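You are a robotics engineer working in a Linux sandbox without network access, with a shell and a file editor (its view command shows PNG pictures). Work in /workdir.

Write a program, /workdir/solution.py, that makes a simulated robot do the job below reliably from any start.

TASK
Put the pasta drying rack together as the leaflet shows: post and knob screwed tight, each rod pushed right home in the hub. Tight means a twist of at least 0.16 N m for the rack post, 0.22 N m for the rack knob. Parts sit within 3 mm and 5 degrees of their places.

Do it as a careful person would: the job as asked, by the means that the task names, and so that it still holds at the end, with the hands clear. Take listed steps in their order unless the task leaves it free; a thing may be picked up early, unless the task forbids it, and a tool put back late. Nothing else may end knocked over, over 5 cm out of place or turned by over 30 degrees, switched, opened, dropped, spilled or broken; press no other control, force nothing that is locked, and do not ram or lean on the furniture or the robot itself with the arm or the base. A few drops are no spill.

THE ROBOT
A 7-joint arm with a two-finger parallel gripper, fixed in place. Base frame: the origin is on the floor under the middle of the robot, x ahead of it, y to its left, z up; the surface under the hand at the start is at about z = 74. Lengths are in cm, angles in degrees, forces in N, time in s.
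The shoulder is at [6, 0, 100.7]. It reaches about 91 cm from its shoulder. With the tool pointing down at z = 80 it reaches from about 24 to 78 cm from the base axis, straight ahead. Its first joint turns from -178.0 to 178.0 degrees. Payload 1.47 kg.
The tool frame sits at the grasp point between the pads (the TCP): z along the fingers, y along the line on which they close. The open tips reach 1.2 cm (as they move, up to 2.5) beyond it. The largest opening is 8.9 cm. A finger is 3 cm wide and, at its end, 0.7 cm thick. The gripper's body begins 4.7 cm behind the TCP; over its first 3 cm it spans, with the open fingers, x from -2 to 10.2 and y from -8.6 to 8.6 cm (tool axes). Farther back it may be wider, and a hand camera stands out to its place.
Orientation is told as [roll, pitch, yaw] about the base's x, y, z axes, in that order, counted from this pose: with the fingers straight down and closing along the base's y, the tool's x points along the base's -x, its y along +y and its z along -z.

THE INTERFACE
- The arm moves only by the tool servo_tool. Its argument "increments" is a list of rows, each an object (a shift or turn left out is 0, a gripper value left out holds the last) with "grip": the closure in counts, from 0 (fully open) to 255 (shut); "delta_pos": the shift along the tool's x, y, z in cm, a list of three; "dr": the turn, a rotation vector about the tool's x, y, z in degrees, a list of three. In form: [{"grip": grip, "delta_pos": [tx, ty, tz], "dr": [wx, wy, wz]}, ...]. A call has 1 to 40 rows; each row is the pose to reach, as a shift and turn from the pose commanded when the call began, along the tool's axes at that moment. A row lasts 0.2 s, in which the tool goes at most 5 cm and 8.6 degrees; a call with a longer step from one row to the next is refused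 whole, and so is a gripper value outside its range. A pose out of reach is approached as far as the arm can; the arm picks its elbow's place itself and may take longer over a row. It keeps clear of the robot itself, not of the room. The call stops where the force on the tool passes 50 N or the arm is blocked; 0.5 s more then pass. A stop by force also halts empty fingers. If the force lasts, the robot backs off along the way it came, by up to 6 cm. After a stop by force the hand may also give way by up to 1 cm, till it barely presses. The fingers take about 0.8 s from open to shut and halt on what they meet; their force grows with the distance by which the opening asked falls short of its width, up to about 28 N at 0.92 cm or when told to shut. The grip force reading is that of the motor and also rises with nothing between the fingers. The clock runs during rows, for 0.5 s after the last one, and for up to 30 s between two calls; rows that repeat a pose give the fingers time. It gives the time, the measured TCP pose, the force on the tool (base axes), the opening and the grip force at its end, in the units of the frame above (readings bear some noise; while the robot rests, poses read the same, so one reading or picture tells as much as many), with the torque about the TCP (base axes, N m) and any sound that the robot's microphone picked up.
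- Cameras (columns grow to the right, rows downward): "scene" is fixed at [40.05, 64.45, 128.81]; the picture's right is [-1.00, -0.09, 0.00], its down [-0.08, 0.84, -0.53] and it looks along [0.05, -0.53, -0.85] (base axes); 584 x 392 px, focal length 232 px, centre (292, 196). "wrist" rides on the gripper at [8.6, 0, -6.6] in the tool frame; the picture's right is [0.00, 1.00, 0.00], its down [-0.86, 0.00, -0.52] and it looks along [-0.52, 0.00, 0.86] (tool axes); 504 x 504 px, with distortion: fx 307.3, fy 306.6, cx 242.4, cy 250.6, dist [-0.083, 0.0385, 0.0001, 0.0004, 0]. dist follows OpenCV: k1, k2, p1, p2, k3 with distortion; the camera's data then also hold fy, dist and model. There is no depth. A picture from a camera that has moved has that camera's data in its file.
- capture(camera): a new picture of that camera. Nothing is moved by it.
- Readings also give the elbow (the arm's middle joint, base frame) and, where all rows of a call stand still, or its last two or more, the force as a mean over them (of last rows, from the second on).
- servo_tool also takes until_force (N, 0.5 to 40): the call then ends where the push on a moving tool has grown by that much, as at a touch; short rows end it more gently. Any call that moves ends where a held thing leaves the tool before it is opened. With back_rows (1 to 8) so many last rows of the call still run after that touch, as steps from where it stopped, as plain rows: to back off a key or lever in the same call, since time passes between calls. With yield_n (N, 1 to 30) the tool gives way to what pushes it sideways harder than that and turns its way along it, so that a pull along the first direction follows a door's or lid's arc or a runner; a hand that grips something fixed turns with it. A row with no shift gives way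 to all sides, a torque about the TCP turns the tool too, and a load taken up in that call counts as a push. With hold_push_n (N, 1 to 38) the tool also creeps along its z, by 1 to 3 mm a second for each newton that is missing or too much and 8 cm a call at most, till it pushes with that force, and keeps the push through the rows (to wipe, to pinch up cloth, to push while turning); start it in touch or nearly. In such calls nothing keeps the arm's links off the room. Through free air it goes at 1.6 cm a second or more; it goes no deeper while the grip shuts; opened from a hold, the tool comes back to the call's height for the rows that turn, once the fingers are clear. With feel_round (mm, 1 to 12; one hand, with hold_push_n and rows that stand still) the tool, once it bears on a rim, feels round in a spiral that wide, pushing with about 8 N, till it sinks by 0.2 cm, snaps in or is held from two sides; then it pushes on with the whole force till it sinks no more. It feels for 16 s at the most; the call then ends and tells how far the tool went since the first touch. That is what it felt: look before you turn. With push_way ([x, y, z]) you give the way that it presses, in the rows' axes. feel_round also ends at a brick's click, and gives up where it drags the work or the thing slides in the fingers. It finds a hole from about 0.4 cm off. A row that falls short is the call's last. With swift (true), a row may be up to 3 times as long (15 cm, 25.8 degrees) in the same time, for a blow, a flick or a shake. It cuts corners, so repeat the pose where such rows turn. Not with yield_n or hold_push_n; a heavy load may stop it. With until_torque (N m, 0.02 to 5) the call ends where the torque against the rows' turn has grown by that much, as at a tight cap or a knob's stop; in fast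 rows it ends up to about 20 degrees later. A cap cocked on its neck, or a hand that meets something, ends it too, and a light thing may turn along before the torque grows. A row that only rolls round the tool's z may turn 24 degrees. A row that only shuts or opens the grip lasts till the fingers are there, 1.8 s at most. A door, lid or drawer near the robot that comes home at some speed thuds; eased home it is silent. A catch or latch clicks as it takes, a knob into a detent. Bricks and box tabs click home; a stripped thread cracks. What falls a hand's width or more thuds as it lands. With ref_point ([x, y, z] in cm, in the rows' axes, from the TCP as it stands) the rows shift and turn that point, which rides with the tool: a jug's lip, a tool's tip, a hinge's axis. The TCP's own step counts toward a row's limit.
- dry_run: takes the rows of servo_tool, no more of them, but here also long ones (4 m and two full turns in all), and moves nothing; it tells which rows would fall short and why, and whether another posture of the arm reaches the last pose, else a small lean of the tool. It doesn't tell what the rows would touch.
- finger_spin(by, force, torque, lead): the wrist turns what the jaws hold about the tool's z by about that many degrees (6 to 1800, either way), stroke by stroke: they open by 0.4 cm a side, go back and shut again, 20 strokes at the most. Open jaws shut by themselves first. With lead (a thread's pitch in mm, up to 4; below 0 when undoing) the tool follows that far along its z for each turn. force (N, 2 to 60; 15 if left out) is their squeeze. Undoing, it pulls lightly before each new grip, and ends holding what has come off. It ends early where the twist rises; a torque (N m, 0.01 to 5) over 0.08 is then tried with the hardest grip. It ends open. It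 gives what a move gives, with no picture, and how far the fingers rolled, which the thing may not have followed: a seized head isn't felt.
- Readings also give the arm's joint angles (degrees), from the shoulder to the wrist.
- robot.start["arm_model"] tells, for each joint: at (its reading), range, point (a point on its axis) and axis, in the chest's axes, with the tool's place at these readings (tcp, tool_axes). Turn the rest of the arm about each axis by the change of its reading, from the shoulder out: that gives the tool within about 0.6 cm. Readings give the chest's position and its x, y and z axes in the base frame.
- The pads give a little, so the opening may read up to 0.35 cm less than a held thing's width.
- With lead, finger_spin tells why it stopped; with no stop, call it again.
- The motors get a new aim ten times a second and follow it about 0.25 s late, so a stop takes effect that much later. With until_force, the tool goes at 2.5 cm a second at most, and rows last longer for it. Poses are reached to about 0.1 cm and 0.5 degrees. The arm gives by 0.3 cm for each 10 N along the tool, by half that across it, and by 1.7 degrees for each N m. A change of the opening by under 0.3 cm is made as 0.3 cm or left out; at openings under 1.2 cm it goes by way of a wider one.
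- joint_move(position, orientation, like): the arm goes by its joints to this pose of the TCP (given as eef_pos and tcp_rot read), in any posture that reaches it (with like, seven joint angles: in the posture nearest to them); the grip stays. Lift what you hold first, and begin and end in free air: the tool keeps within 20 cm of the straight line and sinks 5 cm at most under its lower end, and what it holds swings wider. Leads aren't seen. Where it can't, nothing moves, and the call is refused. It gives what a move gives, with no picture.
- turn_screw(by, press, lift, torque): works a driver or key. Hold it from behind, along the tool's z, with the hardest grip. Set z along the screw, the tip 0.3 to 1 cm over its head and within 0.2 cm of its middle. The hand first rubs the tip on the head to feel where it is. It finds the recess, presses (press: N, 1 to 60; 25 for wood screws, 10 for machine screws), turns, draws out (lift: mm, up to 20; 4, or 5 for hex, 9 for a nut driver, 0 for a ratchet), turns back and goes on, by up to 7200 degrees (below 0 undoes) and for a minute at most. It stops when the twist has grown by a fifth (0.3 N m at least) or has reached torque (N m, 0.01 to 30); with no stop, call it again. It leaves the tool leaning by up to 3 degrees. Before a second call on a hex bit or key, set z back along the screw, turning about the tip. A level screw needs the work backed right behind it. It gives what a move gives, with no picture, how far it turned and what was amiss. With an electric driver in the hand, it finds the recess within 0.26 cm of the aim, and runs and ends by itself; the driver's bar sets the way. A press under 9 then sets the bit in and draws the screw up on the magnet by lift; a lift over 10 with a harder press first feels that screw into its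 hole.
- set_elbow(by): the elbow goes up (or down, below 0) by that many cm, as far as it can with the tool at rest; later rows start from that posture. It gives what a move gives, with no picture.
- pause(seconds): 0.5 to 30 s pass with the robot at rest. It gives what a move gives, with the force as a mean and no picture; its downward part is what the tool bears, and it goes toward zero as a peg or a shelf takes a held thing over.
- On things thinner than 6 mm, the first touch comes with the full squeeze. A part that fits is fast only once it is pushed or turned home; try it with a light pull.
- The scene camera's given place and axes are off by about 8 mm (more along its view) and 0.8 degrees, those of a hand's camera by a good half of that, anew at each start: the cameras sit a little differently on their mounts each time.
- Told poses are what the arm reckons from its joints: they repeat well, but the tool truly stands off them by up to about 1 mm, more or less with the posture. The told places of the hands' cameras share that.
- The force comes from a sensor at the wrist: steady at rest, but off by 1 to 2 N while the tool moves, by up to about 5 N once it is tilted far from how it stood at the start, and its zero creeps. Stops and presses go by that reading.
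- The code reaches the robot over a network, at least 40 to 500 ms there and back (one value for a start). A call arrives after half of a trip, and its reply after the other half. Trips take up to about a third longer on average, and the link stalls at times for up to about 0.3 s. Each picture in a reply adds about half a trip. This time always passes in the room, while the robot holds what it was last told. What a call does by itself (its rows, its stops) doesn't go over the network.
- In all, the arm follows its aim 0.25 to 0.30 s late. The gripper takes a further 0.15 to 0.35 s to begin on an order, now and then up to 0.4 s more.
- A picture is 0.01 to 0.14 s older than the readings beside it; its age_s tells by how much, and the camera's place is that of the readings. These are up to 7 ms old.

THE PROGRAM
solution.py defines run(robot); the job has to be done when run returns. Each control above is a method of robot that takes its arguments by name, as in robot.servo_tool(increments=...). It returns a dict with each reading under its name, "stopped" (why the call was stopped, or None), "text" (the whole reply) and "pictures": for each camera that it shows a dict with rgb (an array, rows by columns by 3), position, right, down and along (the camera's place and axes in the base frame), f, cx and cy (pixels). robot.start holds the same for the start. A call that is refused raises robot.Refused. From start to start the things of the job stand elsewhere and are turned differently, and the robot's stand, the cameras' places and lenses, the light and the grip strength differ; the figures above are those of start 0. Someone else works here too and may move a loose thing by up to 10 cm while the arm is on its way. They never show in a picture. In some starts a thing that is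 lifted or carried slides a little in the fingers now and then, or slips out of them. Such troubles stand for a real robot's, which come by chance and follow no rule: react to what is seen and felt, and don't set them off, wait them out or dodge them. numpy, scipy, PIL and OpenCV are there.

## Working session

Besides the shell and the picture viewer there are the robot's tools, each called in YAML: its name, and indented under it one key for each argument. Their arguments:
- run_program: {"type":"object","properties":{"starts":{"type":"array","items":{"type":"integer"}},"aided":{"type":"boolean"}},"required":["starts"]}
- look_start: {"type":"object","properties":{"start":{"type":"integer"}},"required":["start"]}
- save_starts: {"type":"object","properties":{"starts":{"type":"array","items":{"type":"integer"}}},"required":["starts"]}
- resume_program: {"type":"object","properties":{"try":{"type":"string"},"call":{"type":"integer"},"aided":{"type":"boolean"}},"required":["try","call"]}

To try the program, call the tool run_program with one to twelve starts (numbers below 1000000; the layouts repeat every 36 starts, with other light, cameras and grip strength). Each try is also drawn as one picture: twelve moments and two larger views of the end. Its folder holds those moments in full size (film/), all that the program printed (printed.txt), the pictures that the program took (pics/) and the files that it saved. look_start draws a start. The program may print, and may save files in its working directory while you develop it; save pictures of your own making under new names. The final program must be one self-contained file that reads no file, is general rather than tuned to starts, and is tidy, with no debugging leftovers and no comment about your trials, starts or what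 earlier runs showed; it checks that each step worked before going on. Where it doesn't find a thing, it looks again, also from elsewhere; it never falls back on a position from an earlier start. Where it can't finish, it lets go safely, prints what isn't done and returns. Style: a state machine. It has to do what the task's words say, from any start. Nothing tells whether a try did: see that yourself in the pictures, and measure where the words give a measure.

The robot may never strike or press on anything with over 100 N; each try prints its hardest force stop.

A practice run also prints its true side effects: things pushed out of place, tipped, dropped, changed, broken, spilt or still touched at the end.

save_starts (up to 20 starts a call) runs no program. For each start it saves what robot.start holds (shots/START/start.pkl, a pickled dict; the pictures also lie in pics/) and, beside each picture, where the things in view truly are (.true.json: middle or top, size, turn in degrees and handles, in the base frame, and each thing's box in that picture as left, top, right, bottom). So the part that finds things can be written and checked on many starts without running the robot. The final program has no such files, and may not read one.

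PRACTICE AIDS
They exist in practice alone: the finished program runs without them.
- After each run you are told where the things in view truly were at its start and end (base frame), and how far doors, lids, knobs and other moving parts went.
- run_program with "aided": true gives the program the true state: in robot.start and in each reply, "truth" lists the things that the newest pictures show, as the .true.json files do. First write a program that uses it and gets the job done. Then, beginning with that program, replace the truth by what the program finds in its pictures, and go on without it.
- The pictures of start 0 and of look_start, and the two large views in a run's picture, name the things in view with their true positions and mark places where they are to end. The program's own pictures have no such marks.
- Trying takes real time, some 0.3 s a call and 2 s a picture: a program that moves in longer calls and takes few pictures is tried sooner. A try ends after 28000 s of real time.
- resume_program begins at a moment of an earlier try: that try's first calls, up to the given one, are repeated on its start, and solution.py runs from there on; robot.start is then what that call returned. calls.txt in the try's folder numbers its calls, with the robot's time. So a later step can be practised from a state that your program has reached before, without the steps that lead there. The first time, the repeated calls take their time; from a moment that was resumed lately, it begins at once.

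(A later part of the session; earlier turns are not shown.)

```bash
cd /workdir; cat src/g_job.py src/z_debug.py; cat tmp/lib.py
```

```text
class State(Enum):
    SURVEY = auto()
    CALIBRATE = auto()
    DRAW_FOOT_NEAR = auto()
    LOCATE = auto()
    PICK = auto()
    PUT_ASIDE = auto()
    MOUNT = auto()
    TIGHTEN = auto()
    FIND_HOLES = auto()
    INSPECT = auto()
    PUSH_HOME = auto()
    RECOVER = auto()
    GIVE_UP = auto()
    END = auto()


# Distances from its place, along its axis, at which a part meets the rack and comes to rest on it.
MEETS = {POST: 1.45, HUB: 5.6, KNOB: 1.2, ROD: 2.8}
RESTS = {POST: 0.55, HUB: 0.0, KNOB: 0.7, ROD: 0.0}
# Twists (N m): the one aimed at, then the least that will do; and the grips for screwing.
TWISTS = {POST: (0.28, 0.2), KNOB: (0.3, 0.25)}
SCREW_GRIPS = {POST: grip_at(17.5, 1.5, 0, 0.75, slack=1.2), KNOB: grip_at(2.4, 1.7, 0, 1.15, slack=1.2)}
THREAD_PITCH = 1.25
SEARCH = [np.zeros(3), *heading(np.arange(0, 360, 90)) * 0.13, *heading(np.arange(22, 360, 45)) * 0.25]
STATIONS = ((50, 46), (58, 22), (62, -2), (58, -27), (38, -25), (37, 12))
FOOT_REACH = 64.0
IN_HAND = [0.6, 0.05, 0.6, 0.3, 5.0, 0.3]
MOST_SETBACKS = 25


def lift_from_rack(thing):
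    """The shift from a part's place to where it waits before it is put on."""
    if thing.shape is ROD:
        return thing.pose.z * (MEETS[ROD] + 1.2) + UP * 3
    return UP * (MEETS[thing.shape] + 3)


def lift_from_table(thing):
    return UP * 5


class Job:
    def __init__(self, robot):
        self.arm = Arm(robot)
        self.scene = Scene(self.arm.kinematics.shoulder)
        self.planner = Planner(self.arm.kinematics, self.scene)
        self.calibrated = self.holes_known = False
        self.tight, self.unscrewed = set(), 0.0
        self.surveys = self.setbacks = 0
        self.overview_views, self.plan, self.part, self.hole = [], None, None, None
        self.mounting = False

    def run(self):
        state = State.SURVEY
        while state is not State.END:
            state = self.step(state)

    def step(self, state):
        try:
            return getattr(self, state.name.lower())()
        except Setback as setback:
            print(f"{state.name}: {setback}")
            self.setbacks += 1
            if state is State.GIVE_UP:
                return State.END
            return State.RECOVER if self.setbacks < MOST_SETBACKS else State.GIVE_UP

    def wanted(self):
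        """The part that is to go on next, if any."""
        for shape in (POST, HUB, KNOB):
            if shape not in self.scene.stack:
                return shape
        return ROD if len(self.scene.filled) < 6 else None

    def next_state(self):
        stack = self.scene.stack
        if self.too_far() > 0 and not stack:
            return State.DRAW_FOOT_NEAR
        if stack and stack[-1] in TWISTS and stack[-1] not in self.tight:
            return State.TIGHTEN
        if self.wanted() is ROD and not self.holes_known:
            return State.FIND_HOLES
        return State.LOCATE if self.wanted() else State.INSPECT

    def too_far(self):
        return norm((self.scene.foot.pose.p - self.arm.kinematics.shoulder)[:2]) - FOOT_REACH

    # Looking

    def look_round(self, target, distance, slant, count):
        views = []
        self.arm.open(WIDE_OPEN)
        for pose, posture in self.planner.vantages(target, distance, slant, count, self.scene.bodies()):
            self.arm.travel(pose, posture, self.scene.bodies())
            views.append(self.arm.look())
        return views

    def around(self, thing, but=None):
        """The bodies that may hide part of a thing."""
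        return [body for body in self.scene.bodies(but) if isinstance(body, (Thing, Leaflet))
                and norm(body.middle - thing.middle) > 1.5]

    def on_rack(self, thing, views, slack=0.5):
        """A part of the rack as the views show it, or None if it isn't there."""
        spread = [0.15, 0.15, slack, 1.5, 1.5, 0.1] if thing.shape is ROD else [0.15, 0.15, slack, 0.3, 0.3, 0.1]
        seen = track(thing, views, spread, thing.pose.R, 10, self.around(thing))
        return seen if seen.support > FAIR and norm(seen.middle - thing.middle) < MEETS[thing.shape] + 0.3 else None

    def check_foot(self, view):
        """Make sure that the foot still stands where it was measured."""
        foot = self.scene.foot
        held = [self.arm.held()] if self.arm.load else []
        seen = fit(foot, [view], ON_TABLE, reach=8, bodies=self.around(foot) + held)
        if seen.pose is not foot.pose and (seen.support < 0.4 or norm(seen.pose.p - foot.pose.p) > 0.5):
            raise Setback("the foot isn't where it was")

    def check_load(self, view):
        """Measure how the held part sits in the fingers."""
        guess = self.arm.load.carried(view.tool)
        seen = track(guess, [view], IN_HAND, view.tool.R, 20, self.scene.rack())
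        if seen.support < FAIR:
            raise Setback(f"the {guess.shape.name} isn't seen clearly in the fingers")
        self.arm.load = seen.carried(view.tool.inverse())

    # Handling

    def go_to(self, stop):
        self.arm.travel(stop.hover, stop.posture, self.scene.bodies())

    def tool_for(self, place):
        """The tool pose, turned as little as can be, that puts the held part in a place."""
        held = self.arm.held().pose
        return self.arm.pose.turned(swing(held.z, place.pose.z), held.p).shifted(place.pose.p - held.p)

    def close_in(self, stop, seen):
        """From its waiting pose, bring the open hand round a thing as it has just been seen."""
        old, new = stop.thing.pose, seen.pose
        tool = stop.tool.turned(swing(old.z, new.z), old.p).shifted(new.p - old.p)
        if self.arm.follow(self.arm.pose.steps_to(tool.shifted(-4.5 * tool.z), 0.5, 2.0)
                           + tool.shifted(-4.5 * tool.z).steps_to(tool, 0.3, 2.0), until_force=6):
            if norm(self.arm.pose.p - tool.p) > 0.25:
                raise Setback(f"the fingers met something on their way to the {seen.shape.name}")

    def grasp(self, grip, seen):
        arm = self.arm
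        arm.shut()
        if abs(arm.gap - grip.width + 0.1) > 0.3:
            raise Setback(f"the fingers shut to {arm.gap:.1f} cm, which isn't the {seen.shape.name}")
        load = seen.pose
        load = (arm.pose.inverse() @ load).turned(swing(arm.pose.R.T @ load.z, arm.pose.R.T @ load.z * [1, 0, 1]))
        arm.load, arm.width = Thing(seen.shape, load.shifted([0, -load.p[1], 0])), arm.gap

    def back_off(self):
        self.arm.glide(self.arm.pose.shifted(-HOVER * self.arm.pose.z))

    def let_go(self):
        self.arm.open(min(WIDE_OPEN, self.arm.gap + 1.4))
        self.back_off()

    def push_in(self, place):
        """Push the held part along its axis into a place; tells how far short of it it stays."""
        way, shape = place.pose.z, place.shape
        short = np.inf
        for _ in range(3):
            before = short
            out = (self.arm.held().pose.p - place.pose.p) @ way
            self.arm.feel(self.arm.pose.shifted(way * (RESTS[shape] - 0.4 - out)), 3.5, 0.1)
            short = (self.arm.held().pose.p - place.pose.p) @ way - RESTS[shape]
            if short < 0.1 or short > before - 0.1:
                break
        return short

    def set_down(self):
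        """Lower the held part till it rests, and let go of it."""
        arm = self.arm
        arm.feel(arm.pose.shifted(UP * (TABLE - 0.3 - arm.held().lowest())), 3.0, 0.2)
        self.scene.loose.append(arm.held())
        self.let_go()

    # States

    def survey(self):
        """Find everything on the table; each new survey looks from other places."""
        arm, scene = self.arm, self.scene
        unknown = [] if scene.foot else [Box(Pose(), (44, -60, TABLE), (110, 70, TABLE + Leaflet.HEIGHT))]
        aside = heading(115 * self.surveys) * 7 * (self.surveys > 0)
        self.surveys += 1
        arm.open(WIDE_OPEN)
        views = self.overview_views = []
        for x, y in STATIONS[::1 if arm.pose.p[1] > 5 else -1]:
            spot = np.array([x, y, TABLE]) + aside
            pose = looking_at(spot, 52, 0.5 * bearing(spot), 26)
            postures, strain = arm.kinematics.postures([pose])
            if np.isfinite(strain[0]):
                arm.travel(pose, postures[0], scene.bodies() + unknown)
                views.append(arm.look())
        measured = scene.foot
        if not scene.read_surroundings(views):
            raise Setback("the foot isn't found")
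        if not self.calibrated or norm(scene.foot.pose.p - measured.pose.p) > 0.25:
            return State.CALIBRATE
        scene.foot = measured
        return self.take_stock(views)

    def take_stock(self, views):
        scene = self.scene
        scene.loose = []
        while scene.stack and not scene.filled and not self.on_rack(scene.home(scene.stack[-1]), views):
            self.tight.discard(scene.stack.pop())
        scene.filled = {hole for hole in scene.filled if self.on_rack(scene.home(ROD, hole), views)}
        scene.read_parts(views)
        return self.next_state()

    def calibrate(self):
        """Measure the foot's place together with the way the camera sits on the hand."""
        scene = self.scene
        views = self.look_round(scene.foot.middle, 25 + 15 * bool(scene.stack), 28, 4)
        for reach in (12, 3):
            foot = fit(scene.foot, views, ON_TABLE, reach=reach, bodies=self.around(scene.foot),
                       calibrate=not self.calibrated)
            if foot.support < FAIR:
                raise Setback("the foot isn't seen clearly")
            scene.foot = foot
        self.calibrated, self.holes_known = True, False
        scene.read_surroundings(self.overview_views)
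        scene.foot = foot
        return self.take_stock(self.overview_views)

    def draw_foot_near(self):
        """Slide a foot that stands out of reach a little nearer, by its stud."""
        arm, scene, foot = self.arm, self.scene, self.scene.foot
        way = unit((arm.kinematics.shoulder - foot.pose.p) * [1, 1, 0])
        grip = grip_at(4.2, 0.4, 0, 0.45)
        tool = Pose(foot.pose(grip.pose.p), tool_axes(bearing(way) + 90, 0))
        hover = tool.shifted(UP * HOVER + way * 2)
        postures, strain = arm.kinematics.postures([hover])
        if not np.isfinite(strain[0]):
            raise Setback("the foot is out of reach")
        stop = Stop(0, foot, tool, hover, postures[0])
        arm.open(grip.opening)
        self.go_to(stop)
        self.check_foot(arm.look())
        self.close_in(stop, foot)
        arm.shut()
        arm.glide(arm.pose.shifted(way * min(self.too_far() + 0.8, 4.3)), 0.2)
        self.let_go()
        return State.SURVEY

    def locate(self):
        """Look closely at the next part and plan how to move it."""
        scene, shape = self.scene, self.wanted()
        found = [thing for thing in scene.loose if thing.shape is shape]
        if not found:
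            raise Setback(f"no loose {shape.name} is found")
        guess = min(found, key=lambda thing: norm(thing.middle - scene.foot.middle))
        views = self.look_round(guess.middle, 19 + 0.3 * shape.length, 38, 2 + (shape is KNOB))
        part = identify(guess, views, self.around(guess))
        if part.support < FAIR or part.lowest() < TABLE - 0.5:
            raise Setback(f"the {shape.name} isn't where it was seen")
        if abs(part.pose.z[2]) > np.cos(np.radians(3)):
            part = Thing.around(shape, part.middle, UP * part.pose.z[2])
        scene.loose[scene.loose.index(guess)] = self.part = part

        self.hole = None
        if shape is ROD:
            empty = [hole for hole in range(6) if hole not in scene.filled]
            self.hole = max(empty, key=lambda hole: norm(scene.home(ROD, hole).middle - part.middle))
        self.plan = self.planner.move(part, MOUNTING_LEANS[shape], [(scene.home(shape, self.hole), 0)], lift_from_rack)
        self.mounting = self.plan is not None
        for upright in (True, False)[shape in (POST, ROD) or part.pose.z[2] < -0.5:]:
            self.plan = self.plan or self.planner.move(part, ANY_LEAN, self.planner.rests(part, upright), lift_from_table)
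        if not self.plan:
            raise Setback(f"no way is found to take hold of the {shape.name}")
        return State.PICK

    def pick(self):
        arm, (grip, pick, _) = self.arm, self.plan
        arm.open(grip.opening)
        self.go_to(pick)
        seen = track(pick.thing, [arm.look()], [1, 1, 0.08, 0.7, 0.7, 5], bodies=self.around(pick.thing))
        if seen.support < FAIR:
            raise Setback(f"the {seen.shape.name} isn't where it was seen")
        self.scene.loose.remove(self.part)
        self.scene.loose.append(seen)
        if norm(seen.middle - pick.thing.middle) > 0.5 or angle_between(seen.pose.z, pick.thing.pose.z) > 5:
            return State.LOCATE
        self.close_in(pick, seen)
        self.grasp(grip, seen)
        self.scene.loose.remove(seen)
        arm.glide(arm.pose.shifted(lift_from_table(seen)), 0.7)
        return State.MOUNT if self.mounting else State.PUT_ASIDE

    def put_aside(self):
        """Lay the held part on the bare table in a way that makes it easier to take."""
        arm, place = self.arm, self.plan[2]
        self.go_to(place)
        self.check_load(arm.look())
        arm.glide(self.tool_for(place.thing).shifted(UP * 1.5))
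        self.set_down()
        return State.LOCATE

    def mount(self):
        """Put the held part on the rack, feeling round for its seat if it doesn't go in at once."""
        arm, scene, place = self.arm, self.scene, self.plan[2].thing
        shape, way = place.shape, place.pose.z
        self.go_to(self.plan[2])
        view = arm.look()
        self.check_foot(view)
        self.check_load(view)
        for offset in SEARCH:
            before = way * (MEETS[shape] + 0.6) + place.pose.R @ offset
            arm.glide(self.tool_for(place).shifted(before), 1.0)
            self.check_load(arm.look())
            arm.glide(self.tool_for(place).shifted(before), 1.0)
            if self.push_in(place) < 0.27:
                break
            out = (arm.held().pose.p - place.pose.p) @ way
            arm.glide(arm.pose.shifted(way * (MEETS[shape] + 0.6 - out)), 0.4)
        else:
            raise Setback(f"the {shape.name} doesn't go into its seat")
        self.let_go()
        if shape is ROD:
            scene.filled.add(self.hole)
        else:
            scene.stack.append(shape)
        if not self.on_rack(Thing(shape, place.pose.shifted(way * RESTS[shape])), [arm.look()]):
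            raise Setback(f"the {shape.name} isn't seen on the rack")
        return self.next_state()

    def tighten(self):
        arm, scene = self.arm, self.scene
        shape = scene.stack[-1]
        grip, home = SCREW_GRIPS[shape], scene.home(shape)
        loose = Thing(shape, home.pose.shifted(UP * RESTS[shape]))
        stop = self.planner.stop(grip, [(loose, 0)], self.around(home))
        if not np.isfinite(stop.cost):
            raise Setback(f"the top of the {shape.name} is out of reach")
        arm.open(grip.opening)
        self.go_to(stop)
        view = arm.look()
        self.check_foot(view)
        seen = self.on_rack(loose, [view])
        if not seen:
            raise Setback(f"the {shape.name} isn't seen on the rack")
        self.close_in(stop, Thing(shape, home.pose.shifted(UP * (seen.pose.p - home.pose.p)[2])))
        aimed, least = TWISTS[shape]
        for twist in (aimed, aimed, aimed, aimed, least):
            reason = arm.call("finger_spin", by=1800, force=28, torque=twist, lead=THREAD_PITCH)["stopped"]
            if reason:
                break
        self.back_off()
        seen = self.on_rack(home, [arm.look()])
        if not (seen and "torque" in (reason or "") and seen.pose.p[2] - home.pose.p[2] < 0.3):
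            raise Setback(f"the {shape.name} isn't screwed tight")
        self.tight.add(shape)
        return self.next_state()

    def find_holes(self):
        scene = self.scene
        hub = scene.home(HUB)
        views = self.look_round(hub.middle, 19, 48, 3)
        seen = self.on_rack(hub, views, 0.15)
        turn, clearness = hole_bearing(seen or hub, views, self.around(hub))
        if not seen or clearness < 0.15:
            raise Setback("the hub's holes aren't seen clearly")
        scene.hole_bearing += (turn - scene.hole_bearing + 30) % 60 - 30
        self.holes_known = True
        return self.next_state()

    def inspect(self):
        """Look the finished rack over."""
        scene = self.scene
        views = self.look_round(scene.home(HUB).middle, 30, 20, 3)
        for hole in range(6):
            home = scene.home(ROD, hole)
            self.part, self.hole = self.on_rack(home, views), hole
            if not self.part:
                raise Setback("a rod isn't seen in its hole")
            if (self.part.pose.p - home.pose.p) @ home.pose.z > 0.2:
                return State.PUSH_HOME
        print("The rack is put together.")
        return State.END

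    def push_home(self):
        return State.END

    def recover(self):
        """Put down what is held and get the hand clear."""
        arm = self.arm
        if arm.load:
            held = arm.held()
            grip = Grip(held.pose.inverse() @ arm.pose, arm.width, arm.width + 1.4, 0)
        self.let_go()
        return State.SURVEY

    def give_up(self):
        print("Not done")
        return State.END


def run(robot):
    Job(robot).run()


# ---- practice wrapper
import pickle as _pk, time as _tm, traceback as _tb
np.set_printoptions(precision=2, suppress=True, linewidth=200)
_D = dict(n=0, calls=0, truth=None, fits=[], t=0, depth=0, state='')
_NAME = {'post': 'rack post', 'hub': 'rack hub', 'knob': 'rack knob', 'rod': 'drying rod', 'foot': 'marble foot'}
class _Robot:
    def __init__(s, r): s._r = r; s.start = r.start; s.Refused = r.Refused
    def __getattr__(s, k):
        def f(**a):
            o = getattr(s._r, k)(**a); _D['calls'] += 1
            if 'time_s' in o: _D['t'] = o['time_s']
            if k == 'capture': _D['truth'] = o.get('truth')
            elif k == 'finger_spin': print('    spin', a['torque'], {x: o[x] for x in o if x in ('stopped', 'fingers rolled', 'strokes', 'wrist_torque', 'finger_gap')}, 'z', o['eef_pos'][2], [l for l in o['text'].split('\n') if ':' not in l][:3])
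            else:
                odd = [l for l in o['text'].split('\n') if not l.startswith(('time_s', 'eef_pos', 'tcp_rot', 'contact_force', 'wrist_torque', 'finger_', 'joint', 'elbow', 'chest', 'truth', 'mean force')) and l.strip()]
                if odd: print('    #%d %s' % (_D['calls'], k), o['eef_pos'], 'F', o['contact_force'], 'gap', o['finger_gap'], str(odd)[:260])
                if k == 'joint_move' and np.abs(np.array(o['joint angles']) - a['like']).max() > 25: print('    posture', np.round(a['like']), '->', o['joint angles'])
            return o
        return f
_look = Arm.look
def look(s):
    v = _look(s); _D['n'] += 1; v.n = _D['n']; v.truth = _D['truth']
    _pk.dump(dict(pic={k: x for k, x in v.lens.items() if k != 'rgb'}, png=cv2.imencode('.png', v.lens['rgb'])[1], p=s.pose.p, R=s.pose.R, q=s.q, gap=s.gap, truth=v.truth, state=_D['state'],
                  error=(s.camera.error.p, s.camera.error.R), cast=s.camera.cast.copy()), open('v%03d.pkl' % v.n, 'wb'))
    return v
Arm.look = look
def _say(tag, t, views):
    c = [x for v in views for x in v.truth or [] if x['name'] == _NAME.get(t.shape.name)]
    e = ''
    if c:
        c = min(c, key=lambda x: norm(t.middle - x['centre'])); e = 'err %s tilt %d' % (t.middle - c['centre'], c['tilt']) + (' yaw %d' % c['yaw'] if t.shape in (HUB, ROD) else '')
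    print('    %s %s v%d s%.2f %s tilt %.1f az %.1f %s' % (tag, t.shape.name, views[-1].n, t.support, t.middle, angle_between(t.pose.z, UP), bearing(t.pose.z), e))
def _pack(b):
    if isinstance(b, Thing): return (b.shape.name, b.pose.p, b.pose.R)
    if isinstance(b, Leaflet): return ('leaflet', b.pose.p, b.pose.R)
def _wrap(name):
    f = globals()[name]
    def g(thing, views, *a, **k):
        _D['depth'] += 1
        try: t = f(thing, views, *a, **k)
        finally: _D['depth'] -= 1
        if not _D['depth'] and views:
            if thing.shape is not CUP: _say(name, t, views)
            _D['fits'].append((name, _D['state'], [v.n for v in views], _pack(thing), _pack(t), t.support))
        return t
    globals()[name] = g
for _n in ('fit', 'track', 'identify'): _wrap(_n)
_hb = hole_bearing
def hole_bearing(hub, views, bodies):
    r = _hb(hub, views, bodies); print('    holes', r, [x['yaw'] % 60 for x in views[0].truth or [] if x['name'] == 'rack hub']); return r
_push = Job.push_in
def push_in(s, place):
    r = _push(s, place); print('    pushed %s short %.2f' % (place.shape.name, r)); return r
Job.push_in = push_in
_cl = Job.check_load
def check_load(s, view):
    a = s.arm.load; _cl(s, view); b = s.arm.load
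    print('      load moved', b.pose.p - a.pose.p, '%.1f deg' % angle_between(a.pose.z, b.pose.z))
Job.check_load = check_load
_step = Job.step
def step(s, state):
    _D['state'] = state.name
    print('%s call %d t=%.0f cpu=%.0f' % (state.name, _D['calls'], _D['t'], _tm.process_time()))
    r = _step(s, state)
    if state is State.CALIBRATE: print('    camera', s.arm.camera.error.p, rotation_vector(s.arm.camera.error.R))
    if r is State.PICK:
        g, a, b = s.plan
        print('    plan', 'mount' if s.mounting else 'aside', 'grip', g.pose.p, 'lean %.0f' % np.degrees(np.arctan2(-g.pose.z[0], -g.pose.z[2])), 'open %.1f cost %.1f %.1f %.1f' % (g.opening, g.cost, a.cost, b.cost), a.posture.round().astype(int), b.posture.round().astype(int))
    if _STOP(s, state, r): return State.END
    return r
Job.step = step
_STOP = lambda job, state, nxt: False
def run(robot):
    job = Job(_Robot(robot))
    try: job.run()
    except Exception: print(_tb.format_exc())
    _pk.dump(_D['fits'], open('fits.pkl', 'wb'))
    print('\n' * 60 + 'END setbacks %d stack %d rods %d t=%.0f cpu=%.0f' % (job.setbacks, len(job.scene.stack), len(job.scene.filled), _D['t'], _tm.process_time()))
import pickle,glob,sys,os,time
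_src=''.join(open(f).read() for f in sorted(glob.glob('/workdir/src/[a-h]_*.py')))
exec(compile(_src,'SRC','exec'))
open('/workdir/tmp/_src.py','w').write(_src)
np.set_printoptions(precision=2,suppress=True,linewidth=200)
def load(f,cam):
    D=pickle.load(open(f,'rb')); v=View(cam,D['pic'],Pose(D['p'],D['R']),D.get('gap',8.9)); v.truth=D.get('truth'); v.name=f; return v
def tile(ims,cols,out='/workdir/tmp/a.png'):
    ims=[np.clip(i,0,255).astype(np.uint8) for i in ims]; ims=[i if i.ndim==3 else cv2.cvtColor(i,cv2.COLOR_GRAY2BGR) for i in ims]
    h=max(i.shape[0] for i in ims); w=max(i.shape[1] for i in ims)
    ims=[cv2.copyMakeBorder(i,0,h-i.shape[0]+2,0,w-i.shape[1]+2,0) for i in ims]
    while len(ims)%cols: ims.append(ims[0]*0)
    cv2.imwrite(out,np.vstack([np.hstack(ims[i:i+cols]) for i in range(0,len(ims),cols)]))
```

```bash
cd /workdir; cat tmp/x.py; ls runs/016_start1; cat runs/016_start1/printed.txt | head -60
```

```text
def run(robot):
    R=_Robot(robot); job=Job(R); arm=job.arm; kin=arm.kinematics
    def jm(q,tag):
        q=np.array(q,float); aim=kin.pose(q); q0=arm.q.copy(); t0=_D['t']
        path=kin.forward(np.linspace(q0,q,30))[0]; line=np.linspace(path[0],path[-1],200)
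        info='dev %.0f sink %.0f'%(norm(path[:,None]-line).min(1).max(),min(path[0,2],path[-1,2])-path[:,2].min())
        try:
            arm.call('joint_move',position=aim.p.tolist(),orientation=Rotation.from_matrix(aim.R@TOOL_DOWN).as_euler('xyz',degrees=True).tolist(),like=q.tolist())
            print(tag,q0.round().astype(int),q.round().astype(int),'diff',(arm.q-q).round().astype(int),info,'%.1fs'%(_D['t']-t0)); return True
        except Setback as e: print(tag,q0.round().astype(int),q.round().astype(int),aim.p,info,e); return False
    spot=np.array([37,12,TABLE]); goal=kin.postures([looking_at(spot,52,.5*bearing(spot),26)])[0][0]
    route=arm.route(goal,[job.scene.robot]); print(np.round(route))
    q0=arm.q.copy()
    for f in (.33,.5,.66,1): jm(q0+(goal-q0)*f,'f%.2f'%f)
    for q in ([0,0,35,90,0,90,0],[0,0,-35,90,30,70,100],[0,0,-35,90,30,70,158],[0,0,0,90,0,90,-158],[20,0,0,90,80,60,0],[20,0,0,90,-80,60,0],[20,0,0,110,0,-35,0],[20,0,0,110,130,-40,80],[20,0,0,90,0,125,0],[20,-40,0,150,0,70,0],[20,-60,0,150,0,100,0],[-50,-60,0,90,0,100,100],[50,-60,0,90,0,100,-100],[0,0,0,90,0,90,0]): jm(q,'t')
    job.survey()
    foot=job.scene.foot
    out=bearing(foot.middle-kin.shoulder); n=0
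    for yaw,tilt,d in [(y,t,d) for y in (-140,-100,-50,0,50,100,140) for t,d in((0,24),(26,24),(55,26),(10,17))]:
        pose=looking_at(foot.middle,d,out+yaw,tilt); q,s=kin.postures([pose])
        if s[0]<3 and clearance(*kin.balls(q,hand_balls(8.9)),job.scene.bodies())[0]>2.5:
            try: arm.travel(pose,q[0],job.scene.bodies()); _D['state']=(yaw,tilt,d); arm.look()
            except Setback as e: print(yaw,tilt,e,q.round(),arm.q)
    print('\n'*60)
calls.txt
film
film.png
pics
printed.txt
solution.py
v001.pkl
v002.pkl
v003.pkl
v004.pkl
v005.pkl
v006.pkl
v007.pkl
v008.pkl
v009.pkl
v010.pkl
v011.pkl
v012.pkl
v013.pkl
v014.pkl
v015.pkl
v016.pkl
v017.pkl
v018.pkl
v019.pkl
v020.pkl
v021.pkl
v022.pkl
v023.pkl
v024.pkl
v025.pkl
v026.pkl
v027.pkl
v028.pkl
v029.pkl
v030.pkl
v031.pkl
v032.pkl
[[-97. -50.  65. 123.  44.  86. 132.]
 [-97. -50.  65. 123.  44.  86. 132.]
 [ 32. -58.   0. 136. -10.  78.  23.]
 [ 32. -58.   0. 136. -10.  78.  23.]]
f0.33 [-97 -50  65 123  44  86 132] [-55 -53  44 127  26  83  96] [ 40.28   3.83 108.72] dev 1 sink 0 joint_move was refused: it found no way there; nothing moved
f0.50 [-97 -50  65 123  44  86 132] [-33 -54  33 129  17  82  78] [ 36.5    7.16 112.5 ] dev 2 sink 0 joint_move was refused: it found no way there; nothing moved
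f0.66 [-97 -50  65 123  44  86 132] [-12 -55  22 132   9  81  60] [ 33.41   8.86 115.03] dev 2 sink 0 joint_move was refused: it found no way there; nothing moved
f1.00 [-97 -50  65 123  44  86 132] [ 32 -58   0 136 -10  78  23] diff [0 0 0 0 0 0 0] dev 3 sink 0 4.8s
t [ 32 -58   1 136 -10  78  23] [ 0  0 35 90  0 90  0] diff [ 3  0 -3  0  0  0  0] dev 3 sink 0 2.4s
    posture [  0.   0. -35.  90.  30.  70. 100.] -> [-29.6, 0.1, -5.4, 89.9, 30.2, 70.2, 99.8]
t [ 3  0 32 90  0 90  0] [  0   0 -35  90  30  70 100] diff [-30   0  30   0   0   0   0] dev 7 sink 0 3.8s
    posture [  0.   0. -35.  90.  30.  70. 158.] -> [-29.2, 0.0, -5.8, 89.9, 30.0, 70.1, 158.2]
t [-30   0  -5  90  30  70 100] [  0   0 -35  90  30  70 158] diff [-29   0  29   0   0   0   0] dev 0 sink 0 2.5s
t [-29   0  -6  90  30  70 158] [   0    0    0   90    0   90 -158] diff [-9  0  9  0  0  0  0] dev 2 sink 0 8.1s
t [  -9    0    9   90    0   90 -158] [20  0  0 90 80 60  0] diff [-18   0  18   0   0   0   0] dev 5 sink 0 4.2s
t [ 2  0 18 90 80 60  0] [ 20   0   0  90 -80  60   0] diff [-19   0  19   0   0   0   0] dev 15 sink 15 4.3s
    posture [ 20.   0.   0. 110.   0. -35.   0.] -> [112.7, -41.1, -67.6, 99.0, -147.1, 26.1, 104.1]
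t [  1   0  19  90 -80  60   0] [ 20   0   0 110   0 -35   0] diff [  93  -41  -68  -11 -147   61  104] dev 11 sink 7 3.5s
t [ 113  -41  -68   99 -147   26  104] [ 20   0   0 110 130 -40  80] diff [ 16   0 -16   0   0   0   0] dev 16 sink 0 6.5s
t [ 36   0 -16 110 130 -40  80] [ 20   0   0  90   0 125   0] diff [ 10   0 -10   0   0   0   0] dev 32 sink 0 4.9s
t [ 30   0 -10  90   0 125   0] [ 20 -40   0 150   0  70   0] diff [-1  0  1  0  0  0  0] dev 0 sink 0 2.4s
t [ 19 -40   1 150   0  70   0] [ 20 -60   0 150   0 100   0] diff [-1  0  1  0  0  0  0] dev 0 sink 0 1.7s
t [ 19 -60   1 150   0 100   0] [-50 -60   0  90   0 100 100] [ 13.35  -8.76 143.4 ] dev 8 sink 0 joint_move was refused: it found no way there; nothing moved
t [ 19 -60   1 150   0 100   0] [  50  -60    0   90    0  100 -100] diff [ 0  0  0  0 -1  0  0] dev 6 sink 0 3.5s
t [  50  -60    0   90   -1  100 -100] [ 0  0  0 90  0 90  0] diff [ 7  0 -7  0  0  0  0] dev 11 sink 0 3.2s
    fit foot v6 s0.92 [45.45  4.31 76.5 ] tilt 0.0 az -179.2 err [ 0.75  0.31 -0.  ] tilt 0
```

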